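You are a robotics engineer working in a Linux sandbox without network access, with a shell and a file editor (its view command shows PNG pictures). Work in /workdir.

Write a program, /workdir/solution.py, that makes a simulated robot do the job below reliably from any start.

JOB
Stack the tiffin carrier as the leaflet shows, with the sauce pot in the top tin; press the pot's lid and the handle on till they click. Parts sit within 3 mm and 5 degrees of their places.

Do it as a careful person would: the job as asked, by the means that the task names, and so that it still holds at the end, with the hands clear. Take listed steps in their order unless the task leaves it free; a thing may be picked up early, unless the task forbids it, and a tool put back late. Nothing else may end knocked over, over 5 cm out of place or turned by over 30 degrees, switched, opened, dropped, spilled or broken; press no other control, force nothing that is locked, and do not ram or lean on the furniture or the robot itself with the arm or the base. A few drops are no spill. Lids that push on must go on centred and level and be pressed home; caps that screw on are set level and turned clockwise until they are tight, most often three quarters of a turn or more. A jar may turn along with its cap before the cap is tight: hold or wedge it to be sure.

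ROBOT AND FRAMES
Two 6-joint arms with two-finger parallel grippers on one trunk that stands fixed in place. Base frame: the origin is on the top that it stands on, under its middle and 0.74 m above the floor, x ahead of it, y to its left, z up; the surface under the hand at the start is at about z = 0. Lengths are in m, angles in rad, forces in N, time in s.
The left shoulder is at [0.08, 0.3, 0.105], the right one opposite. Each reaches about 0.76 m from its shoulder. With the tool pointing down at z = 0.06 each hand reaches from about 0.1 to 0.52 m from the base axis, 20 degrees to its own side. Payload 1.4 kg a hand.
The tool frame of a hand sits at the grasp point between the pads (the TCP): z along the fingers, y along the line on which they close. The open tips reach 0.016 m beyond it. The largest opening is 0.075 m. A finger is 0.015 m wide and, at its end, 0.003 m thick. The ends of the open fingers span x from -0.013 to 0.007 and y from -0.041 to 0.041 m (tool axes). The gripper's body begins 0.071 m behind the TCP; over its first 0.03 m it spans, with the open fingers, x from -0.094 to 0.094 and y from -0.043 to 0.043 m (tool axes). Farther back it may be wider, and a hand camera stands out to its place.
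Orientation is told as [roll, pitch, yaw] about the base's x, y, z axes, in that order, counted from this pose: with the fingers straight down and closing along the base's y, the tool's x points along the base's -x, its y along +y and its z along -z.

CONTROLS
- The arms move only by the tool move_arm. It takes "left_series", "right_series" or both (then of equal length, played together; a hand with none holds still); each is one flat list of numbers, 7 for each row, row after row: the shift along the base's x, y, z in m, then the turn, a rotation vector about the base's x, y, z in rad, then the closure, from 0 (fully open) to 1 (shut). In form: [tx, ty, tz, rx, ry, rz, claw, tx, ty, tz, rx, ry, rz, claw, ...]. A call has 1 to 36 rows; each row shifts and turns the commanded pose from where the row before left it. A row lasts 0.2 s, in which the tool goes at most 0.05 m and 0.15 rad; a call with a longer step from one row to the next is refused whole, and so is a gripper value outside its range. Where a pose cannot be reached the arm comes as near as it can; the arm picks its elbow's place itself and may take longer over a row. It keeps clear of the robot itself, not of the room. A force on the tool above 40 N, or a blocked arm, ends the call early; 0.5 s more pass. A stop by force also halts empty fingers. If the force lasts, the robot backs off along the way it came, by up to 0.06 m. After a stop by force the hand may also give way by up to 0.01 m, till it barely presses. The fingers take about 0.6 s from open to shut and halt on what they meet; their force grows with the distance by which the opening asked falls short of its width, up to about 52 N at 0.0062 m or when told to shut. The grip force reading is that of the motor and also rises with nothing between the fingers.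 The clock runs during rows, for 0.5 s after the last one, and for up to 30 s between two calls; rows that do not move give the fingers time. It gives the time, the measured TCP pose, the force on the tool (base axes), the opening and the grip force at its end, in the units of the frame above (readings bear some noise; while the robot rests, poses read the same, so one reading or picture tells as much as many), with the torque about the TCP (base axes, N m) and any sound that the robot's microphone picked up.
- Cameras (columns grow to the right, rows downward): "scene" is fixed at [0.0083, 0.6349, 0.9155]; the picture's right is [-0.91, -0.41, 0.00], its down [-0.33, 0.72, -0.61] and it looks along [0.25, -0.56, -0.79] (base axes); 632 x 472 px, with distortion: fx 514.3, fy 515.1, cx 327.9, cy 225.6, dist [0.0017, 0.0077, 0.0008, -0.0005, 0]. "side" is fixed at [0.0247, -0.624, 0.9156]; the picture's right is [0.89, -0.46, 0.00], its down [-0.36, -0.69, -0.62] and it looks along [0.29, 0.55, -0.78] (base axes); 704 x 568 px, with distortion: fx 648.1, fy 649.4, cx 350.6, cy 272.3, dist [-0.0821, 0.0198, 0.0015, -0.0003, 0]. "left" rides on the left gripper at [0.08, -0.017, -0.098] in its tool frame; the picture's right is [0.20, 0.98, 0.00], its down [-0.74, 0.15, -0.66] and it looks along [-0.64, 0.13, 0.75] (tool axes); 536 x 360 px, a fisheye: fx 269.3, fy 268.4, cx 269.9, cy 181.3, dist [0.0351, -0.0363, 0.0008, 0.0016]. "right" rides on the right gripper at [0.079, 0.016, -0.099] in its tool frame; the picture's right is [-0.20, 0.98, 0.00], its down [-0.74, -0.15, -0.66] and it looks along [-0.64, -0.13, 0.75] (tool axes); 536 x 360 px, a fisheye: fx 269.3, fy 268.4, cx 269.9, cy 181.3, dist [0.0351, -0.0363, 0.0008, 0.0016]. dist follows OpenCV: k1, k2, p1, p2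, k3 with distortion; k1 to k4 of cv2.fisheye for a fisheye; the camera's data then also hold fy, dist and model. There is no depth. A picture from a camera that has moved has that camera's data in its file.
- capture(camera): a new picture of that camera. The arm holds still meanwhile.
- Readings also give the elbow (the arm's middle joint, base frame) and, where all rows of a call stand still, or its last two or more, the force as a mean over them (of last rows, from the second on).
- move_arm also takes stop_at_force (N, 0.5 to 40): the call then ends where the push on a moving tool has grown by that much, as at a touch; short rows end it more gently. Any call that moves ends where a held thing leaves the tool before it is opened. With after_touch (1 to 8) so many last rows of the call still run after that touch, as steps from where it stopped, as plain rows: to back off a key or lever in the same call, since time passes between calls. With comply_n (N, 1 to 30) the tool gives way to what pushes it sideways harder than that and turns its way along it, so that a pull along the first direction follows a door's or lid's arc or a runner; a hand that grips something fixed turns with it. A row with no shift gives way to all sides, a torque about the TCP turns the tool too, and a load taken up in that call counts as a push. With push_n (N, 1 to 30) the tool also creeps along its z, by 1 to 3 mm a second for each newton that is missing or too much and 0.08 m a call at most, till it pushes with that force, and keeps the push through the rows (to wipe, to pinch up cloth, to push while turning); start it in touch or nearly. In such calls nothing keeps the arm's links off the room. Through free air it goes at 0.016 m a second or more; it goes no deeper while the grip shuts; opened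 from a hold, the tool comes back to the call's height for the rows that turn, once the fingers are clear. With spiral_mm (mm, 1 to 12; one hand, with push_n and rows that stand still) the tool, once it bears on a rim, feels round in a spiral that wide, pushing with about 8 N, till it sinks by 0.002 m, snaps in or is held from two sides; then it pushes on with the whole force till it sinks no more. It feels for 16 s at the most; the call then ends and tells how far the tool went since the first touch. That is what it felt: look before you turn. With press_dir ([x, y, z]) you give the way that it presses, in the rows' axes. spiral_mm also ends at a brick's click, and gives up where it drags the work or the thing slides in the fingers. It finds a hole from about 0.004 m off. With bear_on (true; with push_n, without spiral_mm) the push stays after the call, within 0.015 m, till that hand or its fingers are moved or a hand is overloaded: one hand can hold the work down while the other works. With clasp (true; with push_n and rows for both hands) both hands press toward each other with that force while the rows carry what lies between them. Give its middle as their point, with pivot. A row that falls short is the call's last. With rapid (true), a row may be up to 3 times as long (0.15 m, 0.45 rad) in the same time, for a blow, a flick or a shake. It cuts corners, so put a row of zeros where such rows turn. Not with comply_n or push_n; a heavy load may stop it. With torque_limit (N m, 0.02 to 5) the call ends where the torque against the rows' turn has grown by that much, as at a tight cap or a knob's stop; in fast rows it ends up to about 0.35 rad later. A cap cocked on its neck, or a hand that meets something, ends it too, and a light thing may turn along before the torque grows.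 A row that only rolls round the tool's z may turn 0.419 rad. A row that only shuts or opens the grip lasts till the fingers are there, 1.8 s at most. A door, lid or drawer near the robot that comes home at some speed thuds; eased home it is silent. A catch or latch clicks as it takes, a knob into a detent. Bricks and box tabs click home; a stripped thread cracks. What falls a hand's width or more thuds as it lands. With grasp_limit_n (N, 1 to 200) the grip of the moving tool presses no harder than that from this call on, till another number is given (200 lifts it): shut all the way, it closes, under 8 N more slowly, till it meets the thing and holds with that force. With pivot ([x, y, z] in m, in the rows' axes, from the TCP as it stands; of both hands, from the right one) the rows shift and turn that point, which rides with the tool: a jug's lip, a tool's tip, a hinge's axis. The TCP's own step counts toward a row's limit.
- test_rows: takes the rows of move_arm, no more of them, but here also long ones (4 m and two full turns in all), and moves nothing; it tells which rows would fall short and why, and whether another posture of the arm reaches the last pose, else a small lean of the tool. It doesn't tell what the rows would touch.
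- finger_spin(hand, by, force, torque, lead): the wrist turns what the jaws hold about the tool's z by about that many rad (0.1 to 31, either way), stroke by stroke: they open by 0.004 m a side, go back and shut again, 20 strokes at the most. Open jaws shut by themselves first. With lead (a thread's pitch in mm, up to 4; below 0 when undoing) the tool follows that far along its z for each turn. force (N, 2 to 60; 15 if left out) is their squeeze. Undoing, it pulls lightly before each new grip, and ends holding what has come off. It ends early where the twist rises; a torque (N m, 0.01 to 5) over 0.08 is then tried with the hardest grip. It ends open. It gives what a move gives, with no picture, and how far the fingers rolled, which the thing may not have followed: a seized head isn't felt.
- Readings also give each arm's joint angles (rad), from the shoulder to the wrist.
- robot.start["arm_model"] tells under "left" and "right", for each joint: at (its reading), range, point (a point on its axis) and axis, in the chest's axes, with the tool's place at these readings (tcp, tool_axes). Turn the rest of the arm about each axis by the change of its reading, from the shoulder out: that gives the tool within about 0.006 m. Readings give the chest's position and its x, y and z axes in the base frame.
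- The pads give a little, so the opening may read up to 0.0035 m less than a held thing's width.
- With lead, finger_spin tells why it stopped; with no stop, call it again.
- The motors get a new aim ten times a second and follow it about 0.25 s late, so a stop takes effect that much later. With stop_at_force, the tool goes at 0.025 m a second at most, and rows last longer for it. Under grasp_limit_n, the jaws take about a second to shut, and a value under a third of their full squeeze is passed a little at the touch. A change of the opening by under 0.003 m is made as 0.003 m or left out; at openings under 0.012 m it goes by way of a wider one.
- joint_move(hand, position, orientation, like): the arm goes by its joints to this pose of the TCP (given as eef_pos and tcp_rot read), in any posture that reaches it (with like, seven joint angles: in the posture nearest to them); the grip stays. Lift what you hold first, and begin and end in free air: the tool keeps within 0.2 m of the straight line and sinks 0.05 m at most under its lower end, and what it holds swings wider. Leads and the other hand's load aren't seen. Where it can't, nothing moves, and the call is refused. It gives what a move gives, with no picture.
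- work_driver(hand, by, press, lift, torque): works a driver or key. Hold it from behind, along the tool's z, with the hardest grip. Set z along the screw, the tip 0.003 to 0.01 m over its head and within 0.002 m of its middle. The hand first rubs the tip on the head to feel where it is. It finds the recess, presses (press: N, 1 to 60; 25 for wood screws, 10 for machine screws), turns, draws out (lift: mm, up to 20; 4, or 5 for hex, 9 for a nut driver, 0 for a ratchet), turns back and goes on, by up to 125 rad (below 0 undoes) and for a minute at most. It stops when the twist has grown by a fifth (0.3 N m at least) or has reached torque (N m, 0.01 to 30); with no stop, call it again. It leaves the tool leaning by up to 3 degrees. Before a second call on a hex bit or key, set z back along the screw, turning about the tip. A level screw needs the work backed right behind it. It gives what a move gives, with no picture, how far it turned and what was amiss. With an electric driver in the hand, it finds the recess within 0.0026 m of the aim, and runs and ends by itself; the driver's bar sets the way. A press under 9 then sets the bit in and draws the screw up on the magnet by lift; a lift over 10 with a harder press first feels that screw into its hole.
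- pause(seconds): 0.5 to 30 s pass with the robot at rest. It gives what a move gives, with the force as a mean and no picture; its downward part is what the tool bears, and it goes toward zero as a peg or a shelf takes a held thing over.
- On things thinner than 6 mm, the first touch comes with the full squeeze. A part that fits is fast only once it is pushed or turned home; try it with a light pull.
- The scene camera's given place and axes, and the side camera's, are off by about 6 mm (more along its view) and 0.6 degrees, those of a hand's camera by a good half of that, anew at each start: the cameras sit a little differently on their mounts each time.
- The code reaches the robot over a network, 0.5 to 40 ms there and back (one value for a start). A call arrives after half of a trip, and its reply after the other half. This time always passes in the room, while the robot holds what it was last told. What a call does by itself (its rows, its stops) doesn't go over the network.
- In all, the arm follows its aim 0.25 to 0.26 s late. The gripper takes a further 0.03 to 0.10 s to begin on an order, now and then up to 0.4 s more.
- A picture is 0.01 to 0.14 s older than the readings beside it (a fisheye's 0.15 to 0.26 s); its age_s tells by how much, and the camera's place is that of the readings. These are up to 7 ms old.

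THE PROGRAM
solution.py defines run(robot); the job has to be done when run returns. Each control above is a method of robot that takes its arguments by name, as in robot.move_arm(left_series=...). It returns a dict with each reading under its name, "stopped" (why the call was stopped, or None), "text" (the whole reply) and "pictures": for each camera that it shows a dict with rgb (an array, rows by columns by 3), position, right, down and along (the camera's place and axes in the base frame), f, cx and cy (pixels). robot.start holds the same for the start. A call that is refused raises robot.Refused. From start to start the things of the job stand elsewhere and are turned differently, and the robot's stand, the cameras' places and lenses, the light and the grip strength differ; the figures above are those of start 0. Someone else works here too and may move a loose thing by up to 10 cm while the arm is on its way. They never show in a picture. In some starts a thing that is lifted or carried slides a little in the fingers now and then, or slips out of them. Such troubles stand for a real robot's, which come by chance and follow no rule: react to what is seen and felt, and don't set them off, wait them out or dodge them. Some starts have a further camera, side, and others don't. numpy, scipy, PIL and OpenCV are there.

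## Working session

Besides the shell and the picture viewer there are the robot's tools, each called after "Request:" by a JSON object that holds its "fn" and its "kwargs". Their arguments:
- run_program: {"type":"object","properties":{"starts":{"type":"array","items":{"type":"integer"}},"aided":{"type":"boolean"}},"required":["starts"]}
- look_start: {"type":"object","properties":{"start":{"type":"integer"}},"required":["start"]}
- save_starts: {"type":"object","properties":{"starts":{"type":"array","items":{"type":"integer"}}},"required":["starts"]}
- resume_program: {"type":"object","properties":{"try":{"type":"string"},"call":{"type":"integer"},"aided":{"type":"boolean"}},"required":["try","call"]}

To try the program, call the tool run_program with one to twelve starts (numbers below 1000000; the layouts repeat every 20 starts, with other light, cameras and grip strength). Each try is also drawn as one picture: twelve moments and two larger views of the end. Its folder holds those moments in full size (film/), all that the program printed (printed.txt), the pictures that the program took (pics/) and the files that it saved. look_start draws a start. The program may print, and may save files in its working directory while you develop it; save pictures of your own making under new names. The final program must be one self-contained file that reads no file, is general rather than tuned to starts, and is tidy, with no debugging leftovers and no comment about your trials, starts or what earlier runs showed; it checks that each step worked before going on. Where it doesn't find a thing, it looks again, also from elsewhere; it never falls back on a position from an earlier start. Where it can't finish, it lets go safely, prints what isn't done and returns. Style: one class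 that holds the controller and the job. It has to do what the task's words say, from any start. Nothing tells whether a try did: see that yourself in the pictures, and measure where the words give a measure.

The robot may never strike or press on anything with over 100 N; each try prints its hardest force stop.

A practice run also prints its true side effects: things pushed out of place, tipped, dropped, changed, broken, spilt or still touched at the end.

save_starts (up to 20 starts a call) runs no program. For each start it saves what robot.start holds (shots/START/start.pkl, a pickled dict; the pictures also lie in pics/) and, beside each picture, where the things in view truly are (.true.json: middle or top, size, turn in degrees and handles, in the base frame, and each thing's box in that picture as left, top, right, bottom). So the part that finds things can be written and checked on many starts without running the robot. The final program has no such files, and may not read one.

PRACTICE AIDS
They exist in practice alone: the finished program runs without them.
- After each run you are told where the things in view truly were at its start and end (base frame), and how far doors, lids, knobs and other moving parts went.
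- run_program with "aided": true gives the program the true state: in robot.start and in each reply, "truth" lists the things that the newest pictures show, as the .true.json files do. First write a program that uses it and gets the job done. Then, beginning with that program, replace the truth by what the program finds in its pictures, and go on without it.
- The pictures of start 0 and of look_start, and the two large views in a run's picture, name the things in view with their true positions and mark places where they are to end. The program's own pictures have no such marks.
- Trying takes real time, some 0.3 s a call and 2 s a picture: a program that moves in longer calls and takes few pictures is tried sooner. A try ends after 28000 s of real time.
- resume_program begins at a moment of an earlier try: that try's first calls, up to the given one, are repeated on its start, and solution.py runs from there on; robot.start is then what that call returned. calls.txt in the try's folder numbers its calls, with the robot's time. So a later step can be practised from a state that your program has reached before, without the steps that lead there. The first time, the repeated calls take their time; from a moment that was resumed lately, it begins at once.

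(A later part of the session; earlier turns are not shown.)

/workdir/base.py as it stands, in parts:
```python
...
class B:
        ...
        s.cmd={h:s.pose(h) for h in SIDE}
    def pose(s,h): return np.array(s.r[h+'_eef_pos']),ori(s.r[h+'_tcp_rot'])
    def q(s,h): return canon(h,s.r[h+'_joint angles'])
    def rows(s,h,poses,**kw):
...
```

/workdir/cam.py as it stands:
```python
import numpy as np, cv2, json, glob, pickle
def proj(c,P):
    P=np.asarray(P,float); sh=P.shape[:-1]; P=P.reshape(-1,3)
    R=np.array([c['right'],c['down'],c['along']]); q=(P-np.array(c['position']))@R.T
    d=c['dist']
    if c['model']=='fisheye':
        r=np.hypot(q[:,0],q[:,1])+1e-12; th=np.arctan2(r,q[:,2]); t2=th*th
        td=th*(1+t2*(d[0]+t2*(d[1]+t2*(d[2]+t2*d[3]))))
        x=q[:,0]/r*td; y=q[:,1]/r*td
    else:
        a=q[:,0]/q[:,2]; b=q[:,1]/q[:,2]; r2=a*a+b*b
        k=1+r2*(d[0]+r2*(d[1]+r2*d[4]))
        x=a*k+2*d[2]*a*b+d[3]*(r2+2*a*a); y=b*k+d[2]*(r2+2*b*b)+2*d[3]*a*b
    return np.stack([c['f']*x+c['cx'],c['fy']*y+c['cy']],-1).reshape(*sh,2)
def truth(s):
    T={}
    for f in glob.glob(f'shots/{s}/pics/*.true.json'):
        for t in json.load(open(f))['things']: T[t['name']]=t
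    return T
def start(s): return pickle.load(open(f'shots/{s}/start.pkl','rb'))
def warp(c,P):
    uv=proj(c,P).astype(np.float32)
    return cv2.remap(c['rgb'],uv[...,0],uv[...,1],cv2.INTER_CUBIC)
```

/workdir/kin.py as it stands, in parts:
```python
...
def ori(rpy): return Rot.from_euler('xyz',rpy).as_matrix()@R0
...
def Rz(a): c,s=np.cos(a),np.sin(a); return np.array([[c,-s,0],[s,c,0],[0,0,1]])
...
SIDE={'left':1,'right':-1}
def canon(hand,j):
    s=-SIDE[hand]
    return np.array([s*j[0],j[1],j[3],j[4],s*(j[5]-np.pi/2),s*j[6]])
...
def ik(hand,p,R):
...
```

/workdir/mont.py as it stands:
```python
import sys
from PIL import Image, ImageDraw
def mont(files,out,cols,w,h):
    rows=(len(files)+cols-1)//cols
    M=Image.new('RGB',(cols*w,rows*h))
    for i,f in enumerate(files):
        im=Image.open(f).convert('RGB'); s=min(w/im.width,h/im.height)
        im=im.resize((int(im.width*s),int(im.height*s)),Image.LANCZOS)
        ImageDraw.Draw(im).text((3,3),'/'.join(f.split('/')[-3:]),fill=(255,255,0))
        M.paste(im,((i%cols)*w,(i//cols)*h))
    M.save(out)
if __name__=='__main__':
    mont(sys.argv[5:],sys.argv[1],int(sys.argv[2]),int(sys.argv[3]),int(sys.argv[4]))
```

View /workdir/v/a.png

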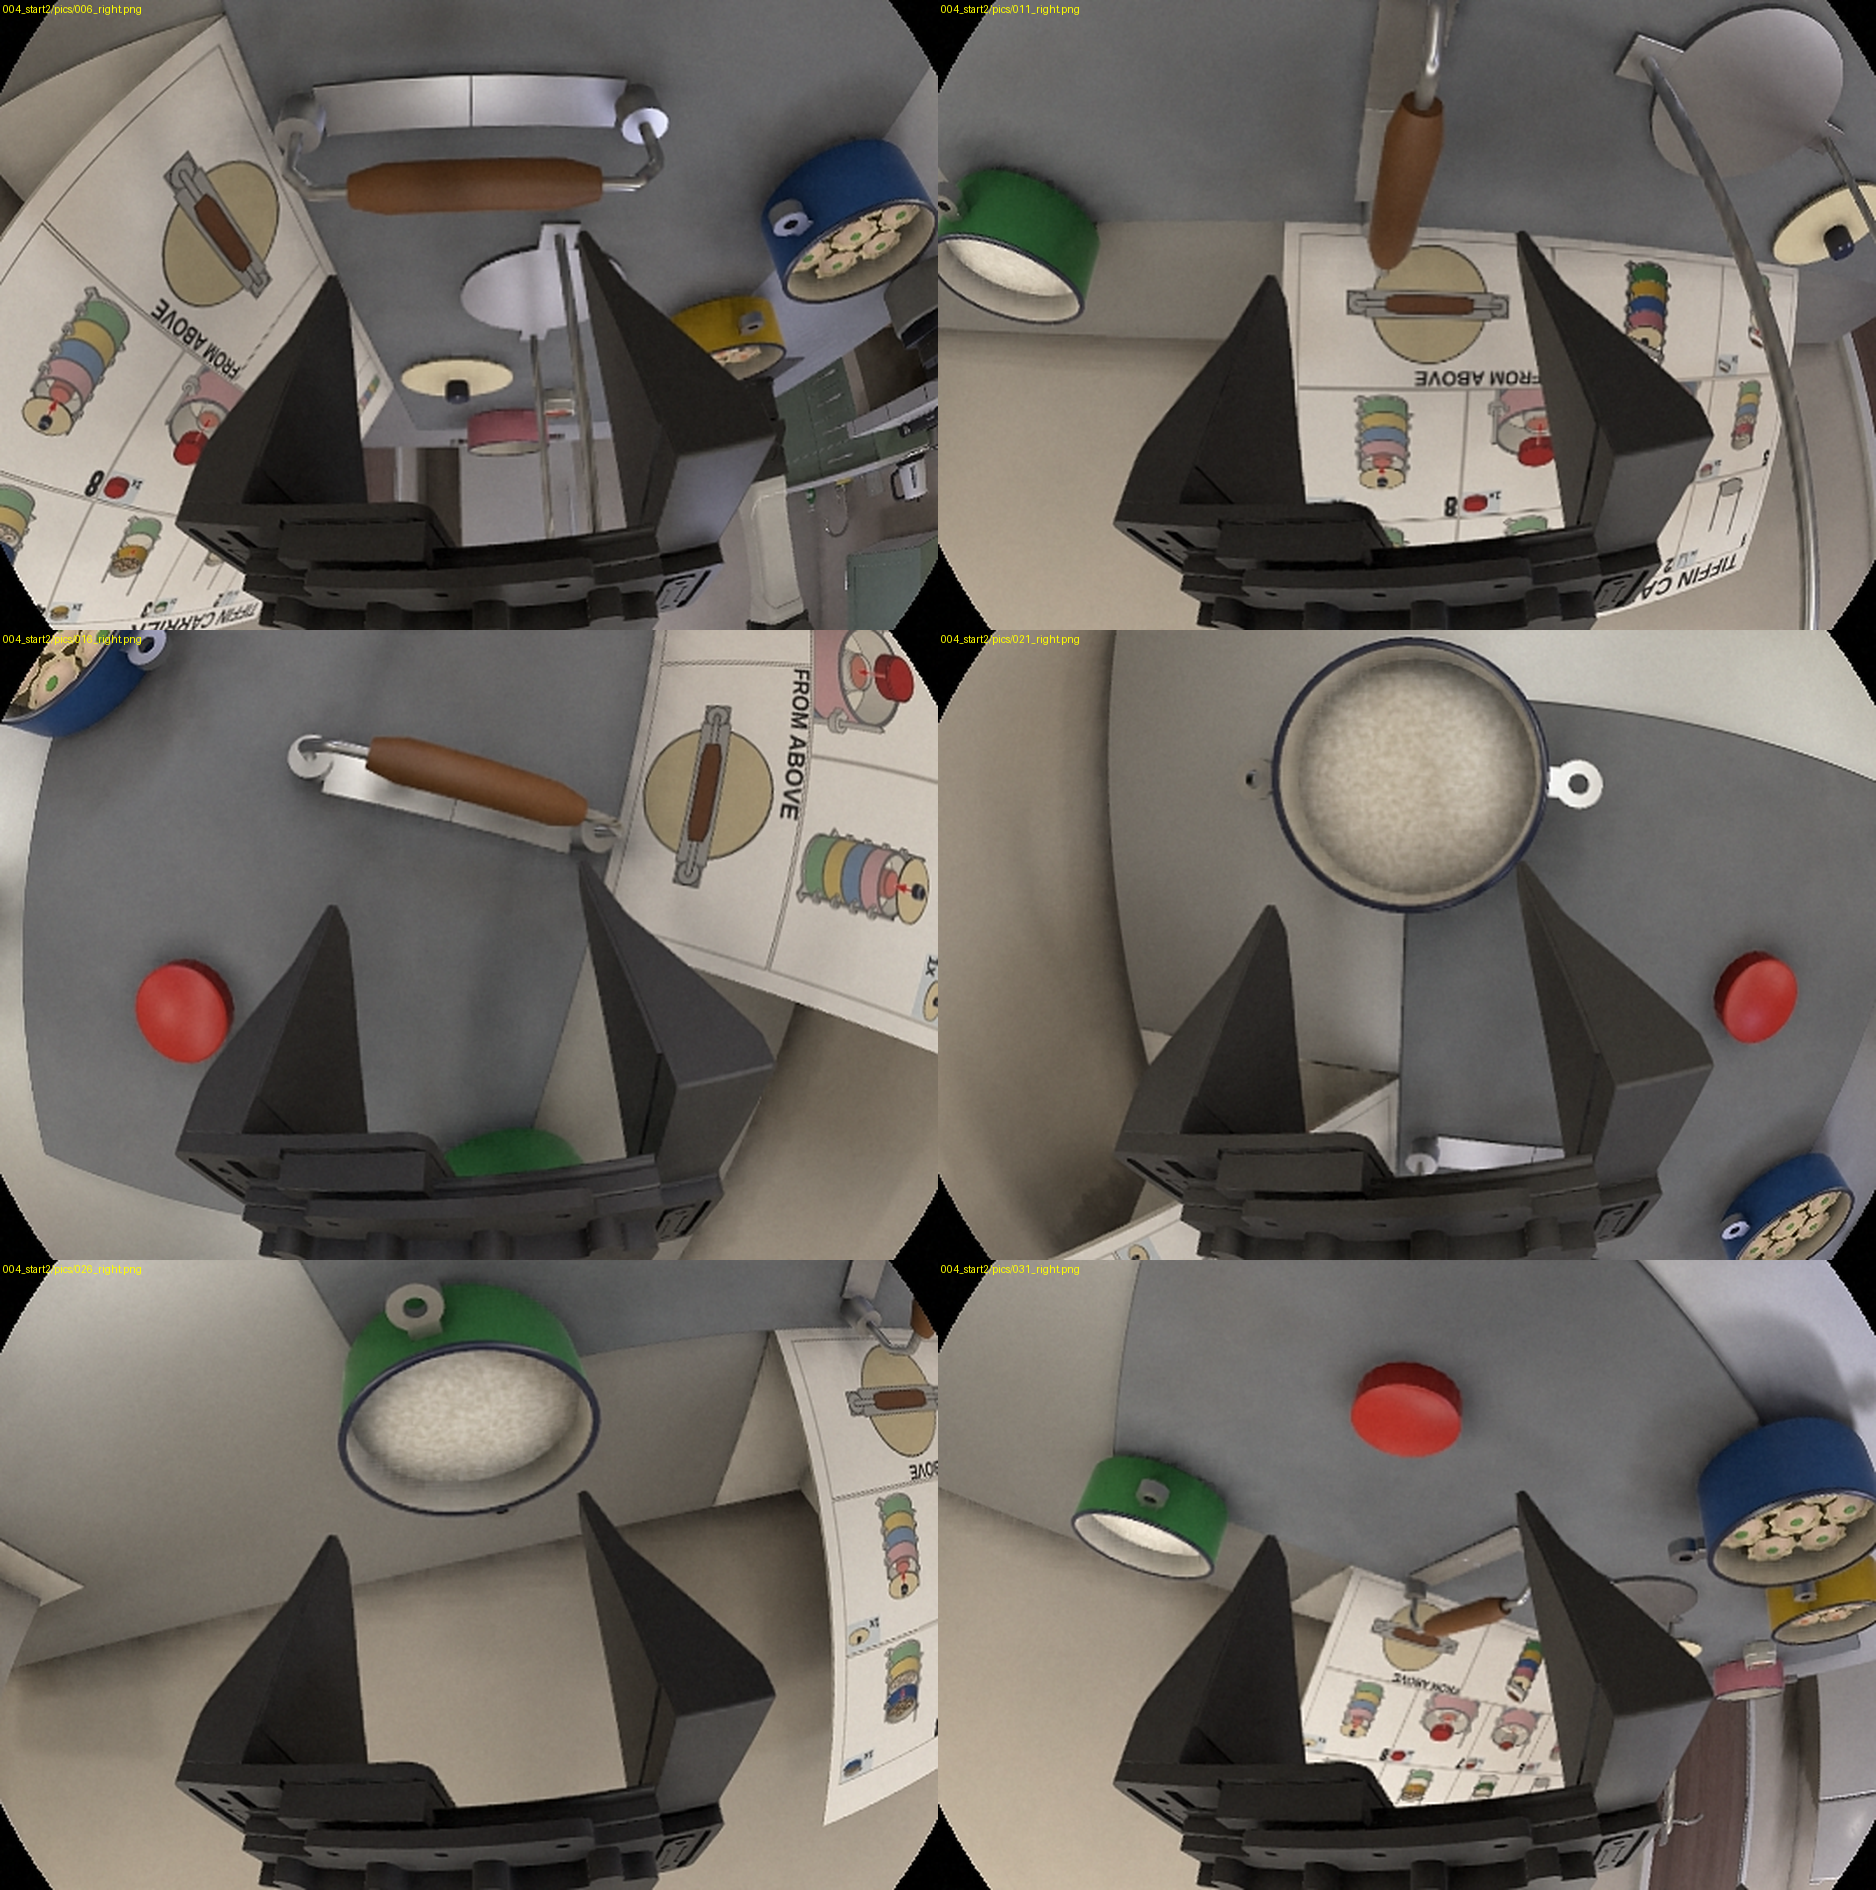

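View /workdir/v/b.png

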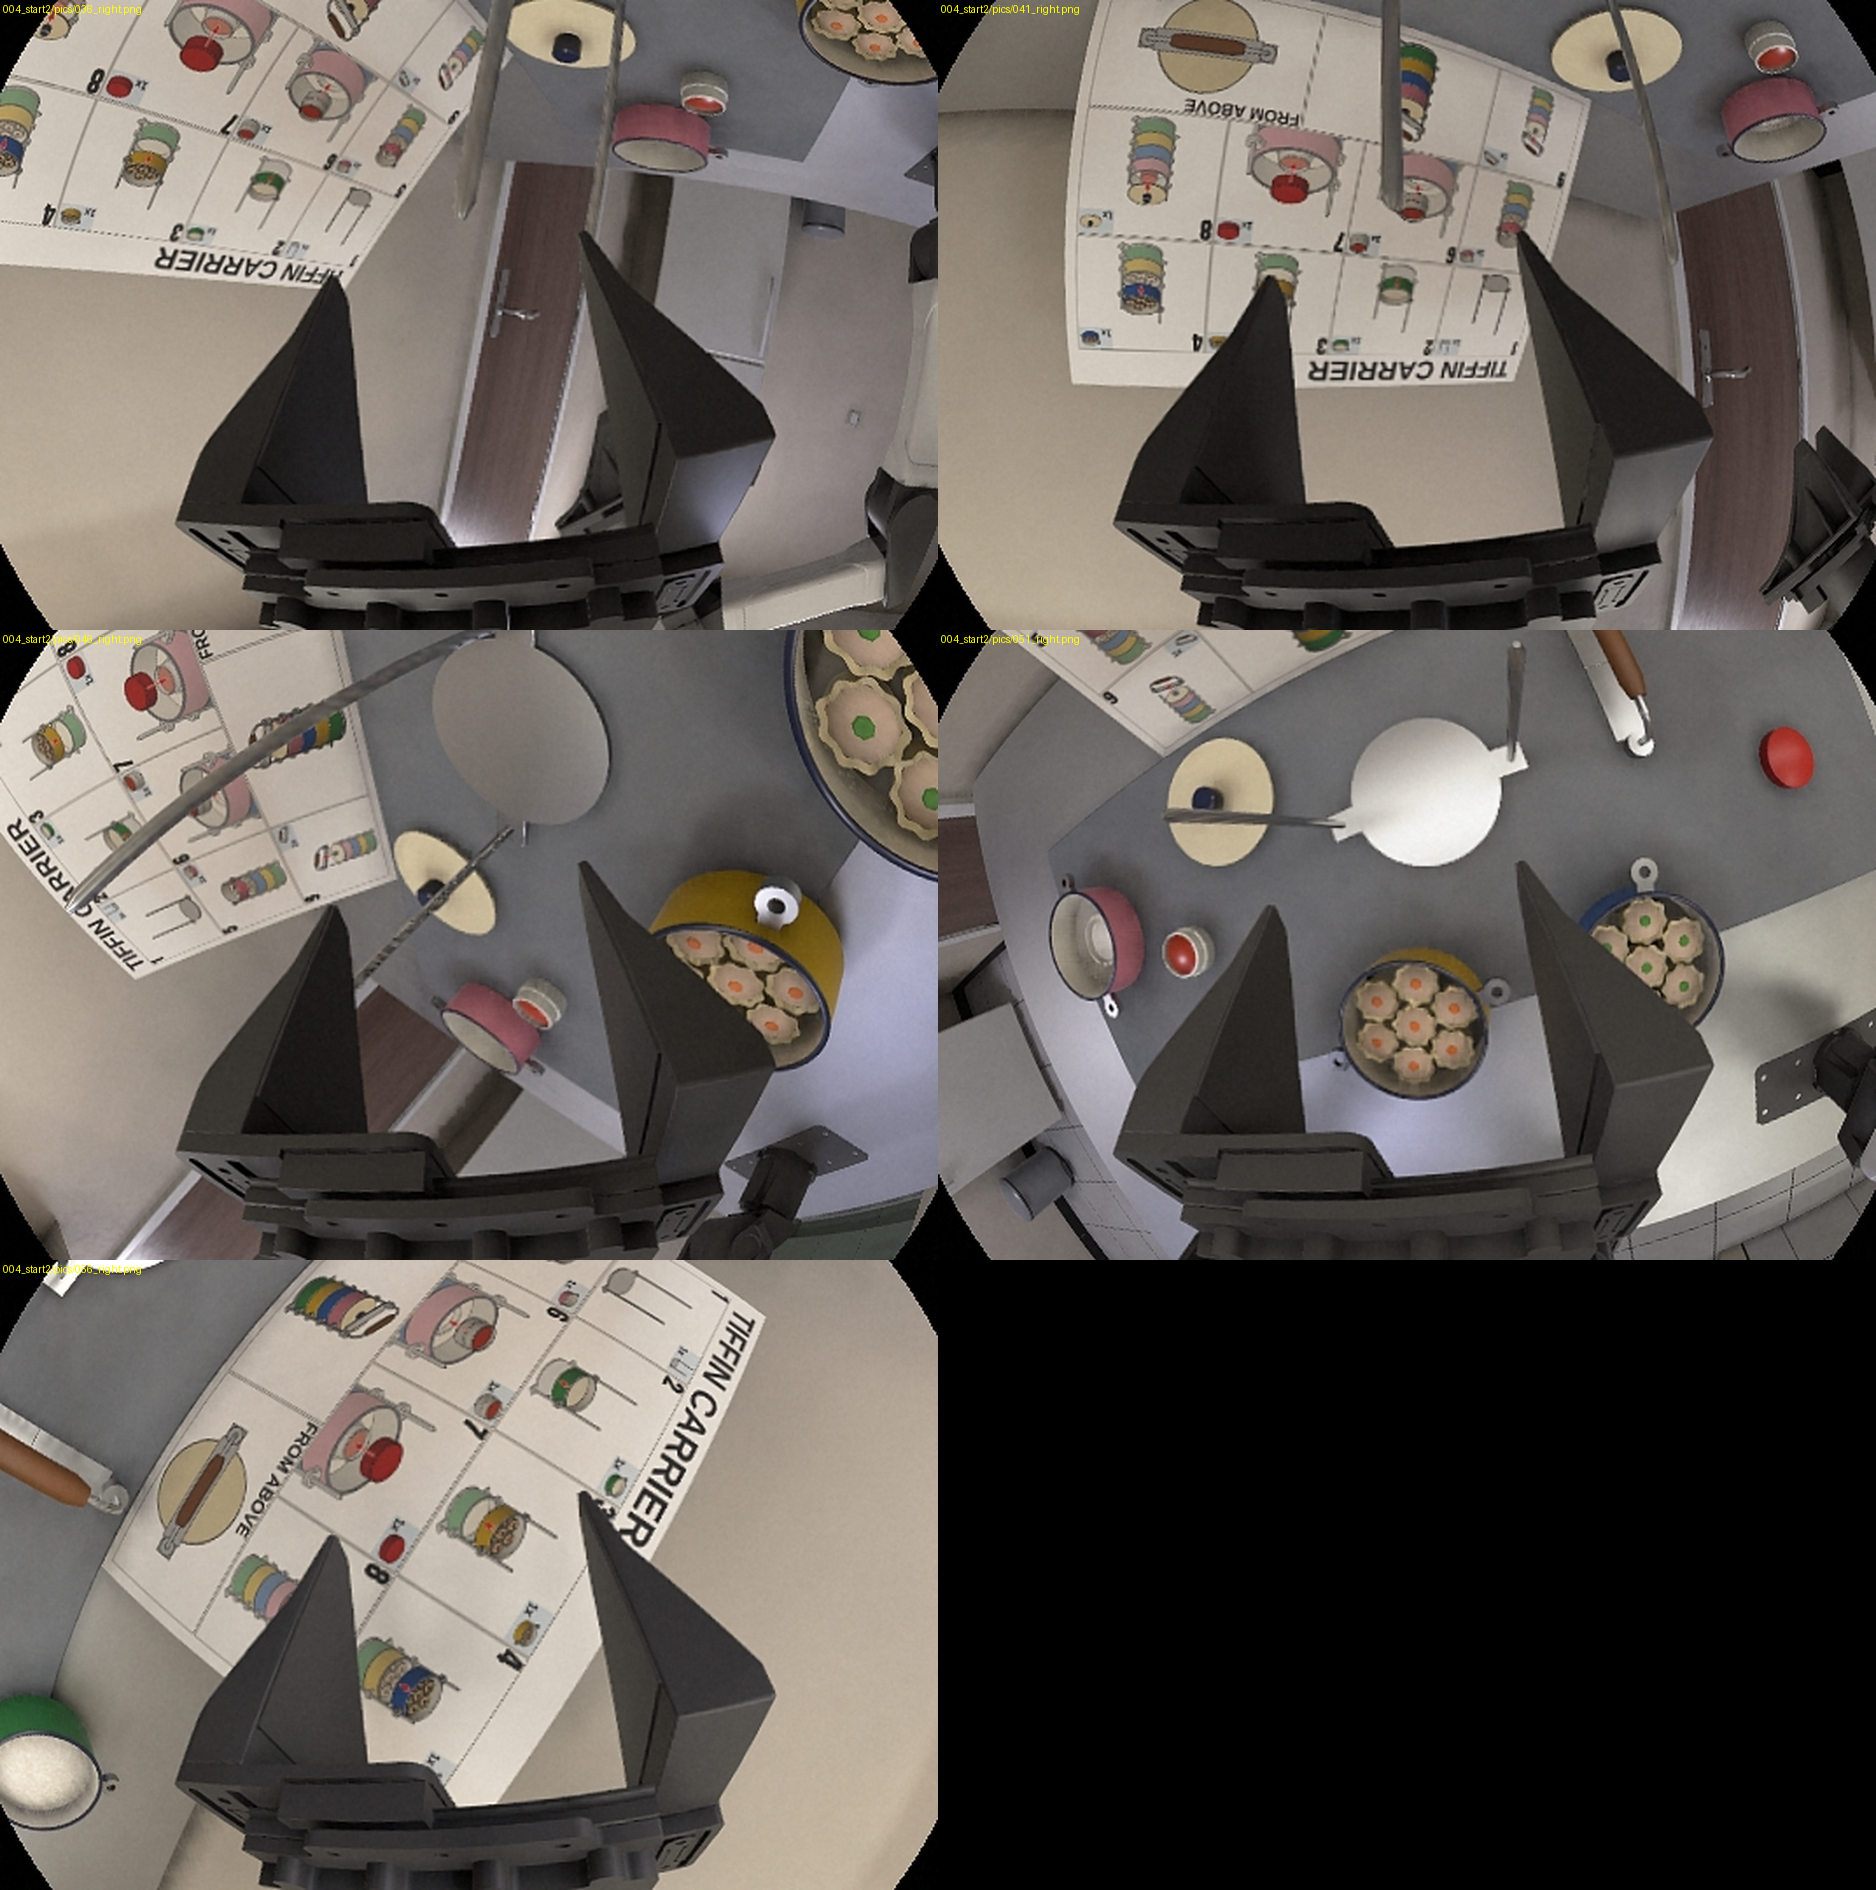

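```bash
cd /workdir; P=$(ls runs/004_start2/pics/*_left.png | tail -n +2); python3 mont.py v/a.png 2 750 504 $P
```

```text
(no output)
```

View /workdir/v/a.png

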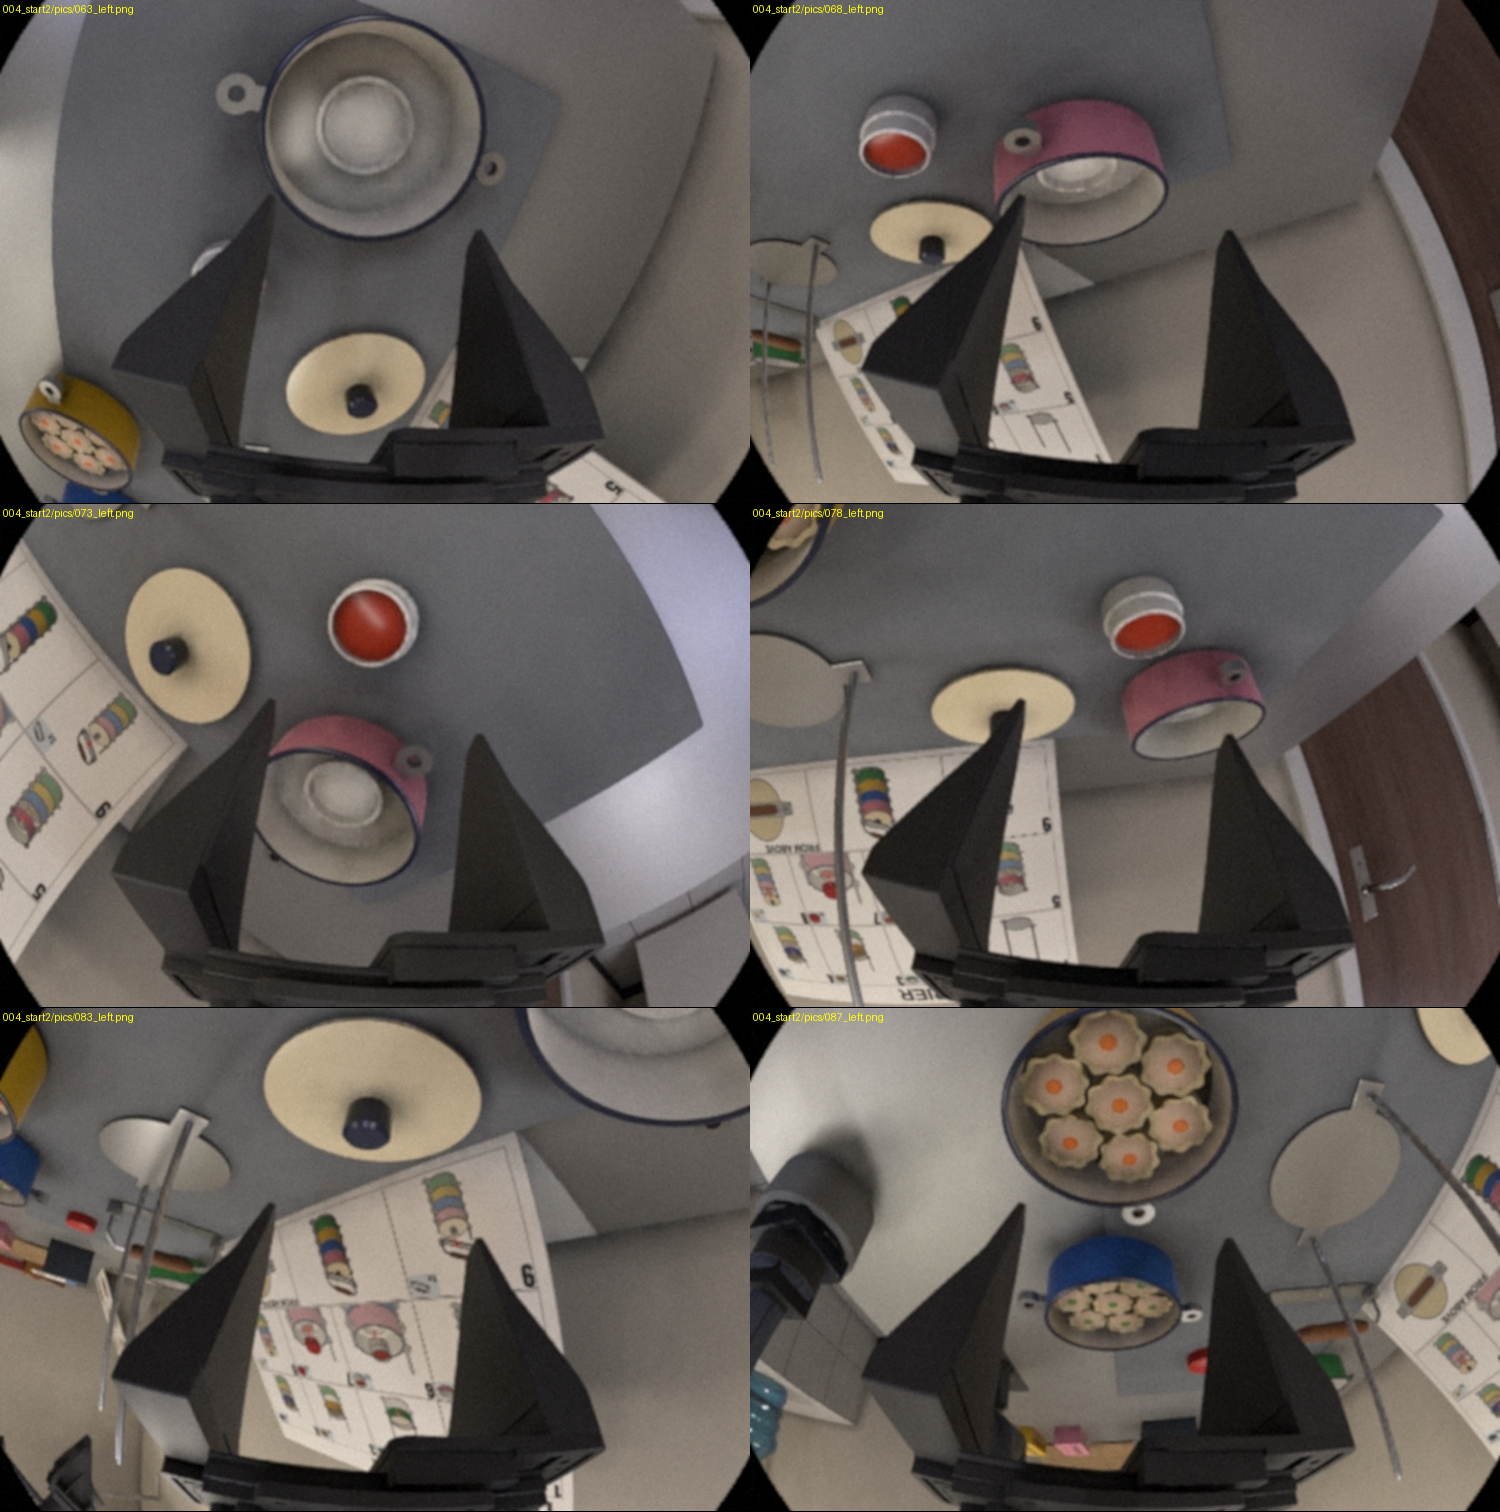

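```bash
cd /workdir; cat > crop.py <<'E'
import sys
from PIL import Image
def crops(items,out,cols,S):
    rows=(len(items)+cols-1)//cols; M=Image.new('RGB',(cols*S,rows*S))
    for i,(f,x,y,r) in enumerate(items):
        M.paste(Image.open(f).convert('RGB').crop((x-r,y-r,x+r,y+r)).resize((S,S),Image.BICUBIC),((i%cols)*S,(i//cols)*S))
    M.save(out)
E
python3 -c "
from crop import *
p='runs/004_start2/pics/'
crops([(p+'021_right.png',355,88,30),(p+'026_right.png',238,32,30),(p+'046_right.png',443,160,30),(p+'036_right.png',268,105,30),(p+'006_right.png',175,78,40),(p+'006_right.png',365,75,40),(p+'078_left.png',281,82,40),(p+'083_left.png',262,75,40)],'v/a.png',4,360)"
```

```text
(no output)
```

View /workdir/v/a.png

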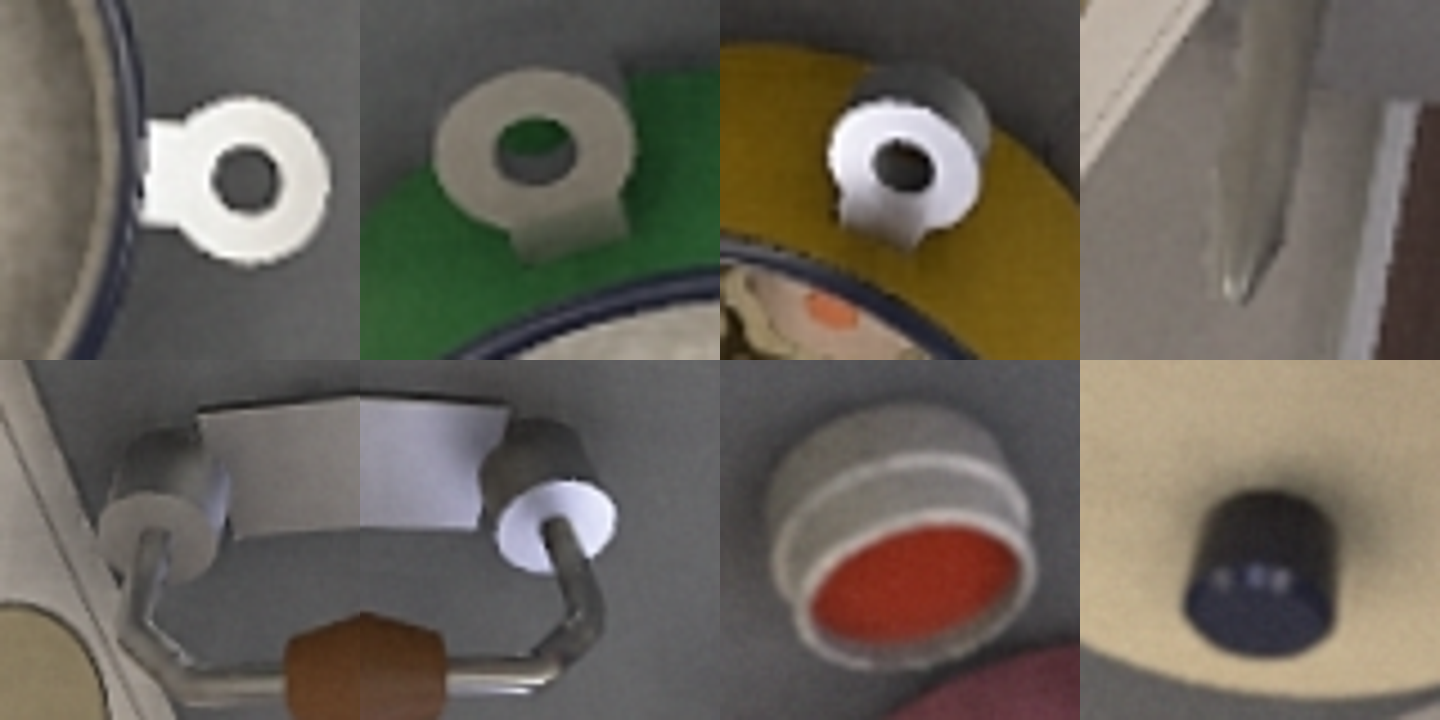

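```bash
cd /workdir; cat > off.py <<'E'
# offline tools: wireframes, overlay and a camera fit against the true places
import numpy as np, cv2, pickle
from kin import *
from cam import proj
from PIL import Image
def campose(c): return np.array(c['position'],float),Rot.from_matrix(np.array([c['right'],c['down'],c['along']]).T).as_matrix()
def setpose(c,p,R): c=dict(c); c['position']=p; c['right'],c['down'],c['along']=R.T; return c
def circ(c,r,n=60):
    a=np.linspace(0,2*np.pi,n,endpoint=False); u=np.stack([np.cos(a),np.sin(a),0*a],1)
    return np.array(c)+r*u, np.stack([-np.sin(a),np.cos(a),0*a],1),u
def seg(a,b,n=30):
    a=np.array(a,float);b=np.array(b,float); t=np.linspace(0,1,n)[:,None]; d=(b-a)/np.linalg.norm(b-a)
    return a+(b-a)*t,np.tile(d,(n,1))
def tube(P,T,r,eye):
    o=np.cross(T,P-eye); o/=np.linalg.norm(o,axis=1)[:,None]
    return [(P+r*o,T),(P-r*o,T)]
G=dict(rc=0.0540,rr=0.0015,rz=0.0515,cover=0.055,coverz=0.0145,lid=0.0245,rod=0.003,top=0.217,base=0.056,basez=0.011,lugz=0.040,wall=0.055)
def wire(truth,eye,G=G):
    out=[]
    for t in truth:
        n=t['name']; c=np.array(t['centre']); Y=Rz(np.radians(t['yaw'])); x,y=c[:2]
        if t['tilt']: continue
        if n.endswith('tin'):
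            P,T,u=circ([x,y,G['rz']],G['rc']); out+=[('rim',*e) for e in tube(P,T,G['rr'],eye)]
            for s in (1,-1):
                cc=np.array([x,y,G['lugz']])+Y@[s*.068,0,0]
                if (cc-c)[:2]@(eye-cc)[:2]>-0.001:
                    P,T,u=circ(cc,.0095,16); k=u@Y[:,0]*s>-0.6; out.append(('lug',P[k],T[k])); out.append(('lug',*circ(cc,.004,8)[:2]))
        if n.endswith('cover'):
            P,T,u=circ([x,y,G['coverz']],G['cover']); k=((eye-P)*u).sum(1)<0; out.append(('cover',P[k],T[k]))
        if n.endswith('frame'):
            P,T,u=circ([x,y,G['basez']],G['base']); k=abs(u[:,1])<0.96; out.append(('base',P[k],T[k]))
            for s in (1,-1):
                out+=[('rod',*e) for e in tube(*seg([x,y+s*.068,0.02],[x,y+s*.068,G['top']-.008],40),G['rod'],eye)]
        if n.endswith('board'):
            K=[[x+a*.155,y+b*.42,0.008] for a,b in ((1,1),(1,-1),(-1,-1),(-1,1))]
            for i in range(4): out.append(('board',*seg(K[i],K[i-1],40)))
    return out
def draw(c,W,S=2,img=None,col=(0,255,0)):
    im=cv2.resize(c['rgb'],None,fx=S,fy=S,interpolation=cv2.INTER_CUBIC) if img is None else img
    for e in W:
        if len(e[1])==0: continue
        for u in proj(c,e[1]):
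            if abs(u).max()<2000: cv2.circle(im,(int((u[0]+.5)*S),int((u[1]+.5)*S)),1,col,-1)
    return im
def grid(ims,cols,out):
    h=max(i.shape[0] for i in ims); w=max(i.shape[1] for i in ims); rows=(len(ims)+cols-1)//cols
    M=np.zeros((rows*h,cols*w,3),np.uint8)
    for k,i in enumerate(ims): M[k//cols*h:k//cols*h+i.shape[0],k%cols*w:k%cols*w+i.shape[1]]=i
    Image.fromarray(M).save(out)
E
cat > t.py <<'E'
from off import *
L=pickle.load(open('runs/004_start2/log.pkl','rb'))
print([len(l['truth']) for l in L])
grid([draw(L[i]['pic'],wire(L[i]['truth'],campose(L[i]['pic'])[0]),1) for i in (0,2,3,7,8,9,11,15,16)],3,'v/a.png')
E
python3 t.py
```

```text
[11, 11, 11, 13, 13, 14, 11, 11, 11, 11, 11, 12, 12, 12, 12, 12, 12, 11, 11]
```

View /workdir/v/a.png

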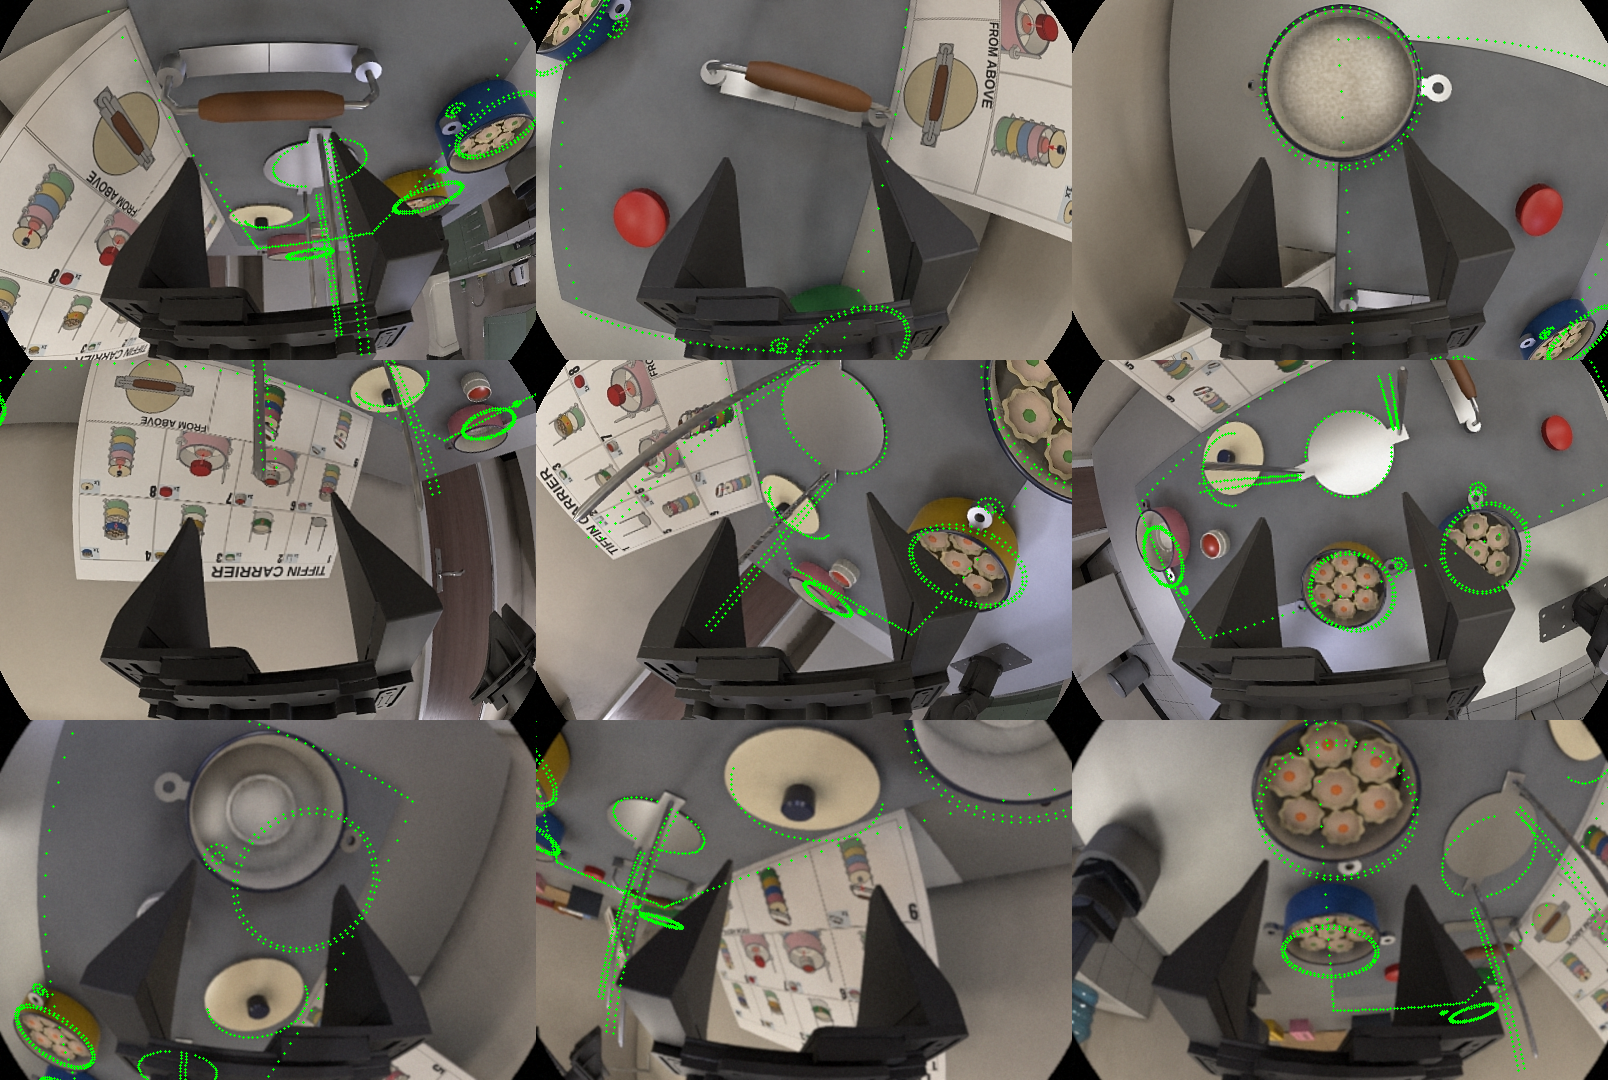

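```bash
cd /workdir; cat > cal.py <<'E'
from off import *
from scipy.ndimage import map_coordinates, gaussian_filter
from scipy.optimize import least_squares, minimize
def masks(L):
    M={}
    for h in SIDE:
        A=np.array([l['pic']['rgb'].max(2) for l in L if l['cam']==h and l['r'][h+'_finger_gap']>0.07])
        if len(A): M[h]=cv2.dilate(cv2.morphologyEx((np.median(A,0)<70).astype(np.uint8),cv2.MORPH_CLOSE,np.ones((9,9))),np.ones((9,9)))
    return M
def moved(c,x):
    p,R=campose(c); return setpose(c,p+x[:3],Rot.from_rotvec(x[3:6]).as_matrix()@R)
def samples(c,truth,G):
    W=wire(truth,campose(c)[0],G)
    return np.vstack([e[1] for e in W]),np.vstack([e[2] for e in W]),np.concatenate([[e[0]]*len(e[1]) for e in W])
def normals(c,P,T,mask):
    uv=proj(c,P); t=proj(c,P+T*1e-4)-uv; n=np.stack([-t[:,1],t[:,0]],1); n/=np.linalg.norm(n,axis=1)[:,None]+1e-12
    H,W=c['rgb'].shape[:2]; p,R=campose(c)
    ok=(uv[:,0]>3)&(uv[:,0]<W-4)&(uv[:,1]>3)&(uv[:,1]<H-4)&((P-p)@R[:,2]>0.02)
    if mask is not None: ok[ok]=mask[uv[ok,1].astype(int),uv[ok,0].astype(int)]==0
    return uv,n,ok
def samp(img,uv): return cv2.remap(img,uv[...,0].astype(np.float32),uv[...,1].astype(np.float32),cv2.INTER_LINEAR,borderMode=cv2.BORDER_REPLICATE)
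def coarse(c,truth,mask,G):
    P,T,K=samples(c,truth,G); uv,n,ok=normals(c,P,T,mask); P,n=P[ok],n[ok]
    img=np.log(c['rgb'].astype(np.float32)+10); g=cv2.GaussianBlur(img,(0,0),1.2)
    gx=cv2.Sobel(g,-1,1,0)/8; gy=cv2.Sobel(g,-1,0,1)/8; NB=8
    b=np.round(np.arctan2(n[:,1],n[:,0])/np.pi*NB).astype(int)%NB
    E=[]
    for k in range(NB):
        a=k*np.pi/NB; e=np.linalg.norm(gx*np.cos(a)+gy*np.sin(a),axis=2)-np.linalg.norm(-gx*np.sin(a)+gy*np.cos(a),axis=2)
        e=np.clip(e,0,None); E.append(e/(e+0.03))
    E=np.array(E); p,R=campose(c); Q=(P-p)@R; c0=setpose(c,np.zeros(3),np.eye(3)); rng=np.random.default_rng(0)
    tcp=np.array([0,-0.015,0.13]); H,W=img.shape[:2]
    def score(X,Es):
        q=np.einsum('kij,nj->kni',Rot.from_rotvec(X[:,3:]).as_matrix(),Q-tcp)+tcp+X[:,None,:3]
        u=proj(c0,q); return Es[b[None],np.clip(u[...,1]+.5,0,H-1).astype(int),np.clip(u[...,0]+.5,0,W-1).astype(int)].mean(1)
    X=rng.normal(size=(6000,6))*[.006,.006,.006,.04,.04,.04]
    for bl,sp in ((3,.3),(2,.2),(1.5,.12),(1,.07),(0.7,.04),(.5,.02)):
        Es=np.array([cv2.GaussianBlur(e,(0,0),bl) for e in E]); s=score(X,Es); top=X[np.argsort(-s)[:30]]
        X=np.vstack([top,top[rng.integers(30,size=1500)]+rng.normal(size=(1500,6))*[.006,.006,.006,.04,.04,.04]*sp])
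    x=top[0]; M=Rot.from_rotvec(x[3:]).as_matrix(); t=tcp-M@tcp+x[:3]
    R2=R@M.T; return setpose(c,p-R2@t,R2)
def match(c,P,T,mask,L):
    uv,n,ok=normals(c,P,T,mask); img=cv2.GaussianBlur(c['rgb'].astype(np.float32),(0,0),0.6)
    s=np.arange(-L-1,L+1.01,0.25); t=np.stack([n[:,1],-n[:,0]],1)
    pr=sum(samp(img,uv[:,None]+n[:,None]*s[None,:,None]+k*t[:,None]) for k in (-1,0,1))/3
    g=np.linalg.norm(pr[:,6:]-pr[:,:-6],axis=2); s=s[3:-3]; i=g[:,1:-1].argmax(1)+1; k=np.arange(len(i))
    ok&=(g[k,i]>8)&(g[k,i]>=g[k,i-1])&(g[k,i]>=g[k,i+1])
    return uv+n*s[i][:,None],n,ok
def refine(c,truth,mask,G,Ls=(3,2,1.5)):
    for Lw in Ls:
        P,T,K=samples(c,truth,G); m,n,ok=match(c,P,T,mask,Lw)
        f=lambda x:np.r_[((proj(moved(c,x),P[ok])-m[ok])*n[ok]).sum(1),x/0.01]
        r=least_squares(f,np.zeros(6),loss='cauchy',f_scale=0.5,x_scale=1e-3); c=moved(c,r.x)
    return c,np.median(abs(r.fun)),ok.sum()
def report(l,c):
    h=l['cam']; p0,R0_=campose(l['pic']); p,R=campose(c); tp=np.array(l['r'][h+'_eef_pos']); Rt=ori(l['r'][h+'_tcp_rot'])
    D=R@R0_.T; w=Rot.from_matrix(D).as_rotvec(); e=p+D@(tp-p0)-tp; q=canon(h,l['r'][h+'_joint angles'])
    q2=ik(h,tp+e,D@Rt); q1=ik(h,tp,Rt)
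    return '%s tcp %s rot %s dq %s q %s'%(h[0],(e*1000).round(1),np.degrees(w).round(1),None if q2 is None else np.degrees(q2-q1).round(1),q.round(1))
if __name__=='__main__':
    import sys
    L=pickle.load(open(sys.argv[1]+'/log.pkl','rb')); M=masks(L); out=[]
    for i,l in enumerate(L):
        if l['cam'] not in SIDE: out.append(None); continue
        c=coarse(l['pic'],l['truth'],M[l['cam']],G); c,med,n=refine(c,l['truth'],M[l['cam']],G)
        print(i,'%.2f'%med,n,report(l,c)); out.append(c)
    pickle.dump(out,open(sys.argv[1]+'/cams.pkl','wb'))
E
time python3 cal.py runs/004_start2
cat > t.py <<'E'
from off import *
L=pickle.load(open('runs/004_start2/log.pkl','rb')); C=pickle.load(open('runs/004_start2/cams.pkl','rb'))
grid([draw(C[i],wire(L[i]['truth'],campose(C[i])[0]),1) for i in (0,6,4,7,8,9,14,15,16)],3,'v/a.png')
E
python3 t.py
```

```text
0 0.28 454 r tcp [-1.7  1.4  2.2] rot [ 0.  -3.2  5.1] dq [ 0.5 -2.5  3.3 -2.   0.5 -5. ] q [ 0.3  0.6  1.2  1.3 -0.4 -1.4]
1 0.28 263 r tcp [-4.3  4.7  3.7] rot [-2.  -2.   5.1] dq [ 1.7 -1.8  1.8 -1.4  0.9 -4.2] q [0.3 0.3 1.6 0.8 0.  0.1]
2 0.22 76 r tcp [ 1.1 -1.1  1.9] rot [-0.5 -3.2  4. ] dq [ 0.1  0.3 -1.3  0.2  0.2 -4.6] q [-0.1  0.5  1.4  1.2 -0.6  1.1]
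3 0.25 232 r tcp [-3.4  5.3  4.7] rot [-1.9  0.8  4.8] dq [ 1.1 -2.6  3.7 -1.8  1.3 -4.2] q [ 0.1  0.6  1.2  1.2  0.4 -1.6]
4 0.29 144 r tcp [-6.2  4.5  4. ] rot [-2.4 -2.   4.5] dq [ 0.9 -3.8  4.9 -3.2  0.2 -4.1] q [-0.2  0.5  1.3  1.  -0.1 -0. ]
5 0.32 469 r tcp [-3.9  1.   3.8] rot [-2.3 -2.1  4.7] dq [ 1.2 -2.8  1.3  0.1  0.6 -4.2] q [-0.  -0.4  2.2  0.8 -0.2 -0.7]
6 0.25 318 r tcp [-6.1  1.2  3.2] rot [-2.5 -4.5  2.9] dq [ 1.6 -2.1  2.1 -1.   1.8 -4.6] q [ 0.5 -0.   1.7  0.6 -0.4 -0.6]
7 0.26 270 r tcp [-7.4  4.6  5.1] rot [-3.  -2.8  4. ] dq [ 2.3 -1.3  0.8 -0.4  1.9 -4. ] q [0.6 0.2 1.3 1.  0.1 0. ]
8 0.34 435 r tcp [-6.4  3.   2.1] rot [-2.8 -2.4  4.2] dq [ 2.  -1.1  1.6 -0.9  1.6 -4.1] q [ 1.   0.   2.   0.6  0.3 -0.9]
9 0.27 564 r tcp [-5.1  6.   5.3] rot [-2.2 -1.2  4.7] dq [ 1.4 -0.7  0.3 -0.   1.2 -4.1] q [ 1.1  0.2  1.3  1.3  0.4 -1.8]
10 0.15 87 r tcp [-8.1  5.1  2.9] rot [-2.8 -5.5  3.5] dq [ 1.4 -5.5  8.7 -5.7  1.7 -4.7] q [ 0.2  0.7  0.5  1.2 -0.5  0.9]
11 0.47 179 l tcp [-0.9 -4.1  2.2] rot [ 0.1 -3.9 -0.8] dq [-1.1 -3.4  4.1 -4.4 -1.  -0.4] q [-0.2  0.3  1.6  1.2 -0.4  1.2]
12 0.34 400 l tcp [-2.8  3.7  5.3] rot [ 1.1 -4.5 -0.2] dq [ 0.4 -4.6  4.3 -4.3 -0.4  0.9] q [ 0.1 -0.1  2.   0.8  0.   0.6]
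13 0.20 160 l tcp [-3.   0.4 -2.4] rot [ 1.5 -3.9 -0.7] dq [-0.4 -4.1  4.8 -4.8 -1.   0.3] q [ 0.1  0.3  1.6  1.3  0.3 -0.5]
14 0.27 278 l tcp [-3.3 -7.1  1.1] rot [-0.8 -3.3 -0.8] dq [-2.2 -2.7  2.7 -2.7 -1.3 -1.3] q [-0.5  0.   1.9  1.1 -0.5 -0.5]
15 0.40 382 l tcp [ 0.2 -2.4  2.7] rot [ 0.3 -4.7 -0.5] dq [-0.8 -3.8  5.3 -6.  -1.1  0.2] q [-0.2  0.3  1.6  0.9  0.4  0.7]
16 0.42 450 l tcp [ -4.8 -13.   -0.4] rot [-2.7 -3.3 -0.7] dq [-2.8 -2.   2.5 -4.6 -1.6 -1.9] q [-1.   0.1  1.7  1.2  0.1  0.8]
real	0m20.008s
user	0m24.089s
sys	0m3.053s
```

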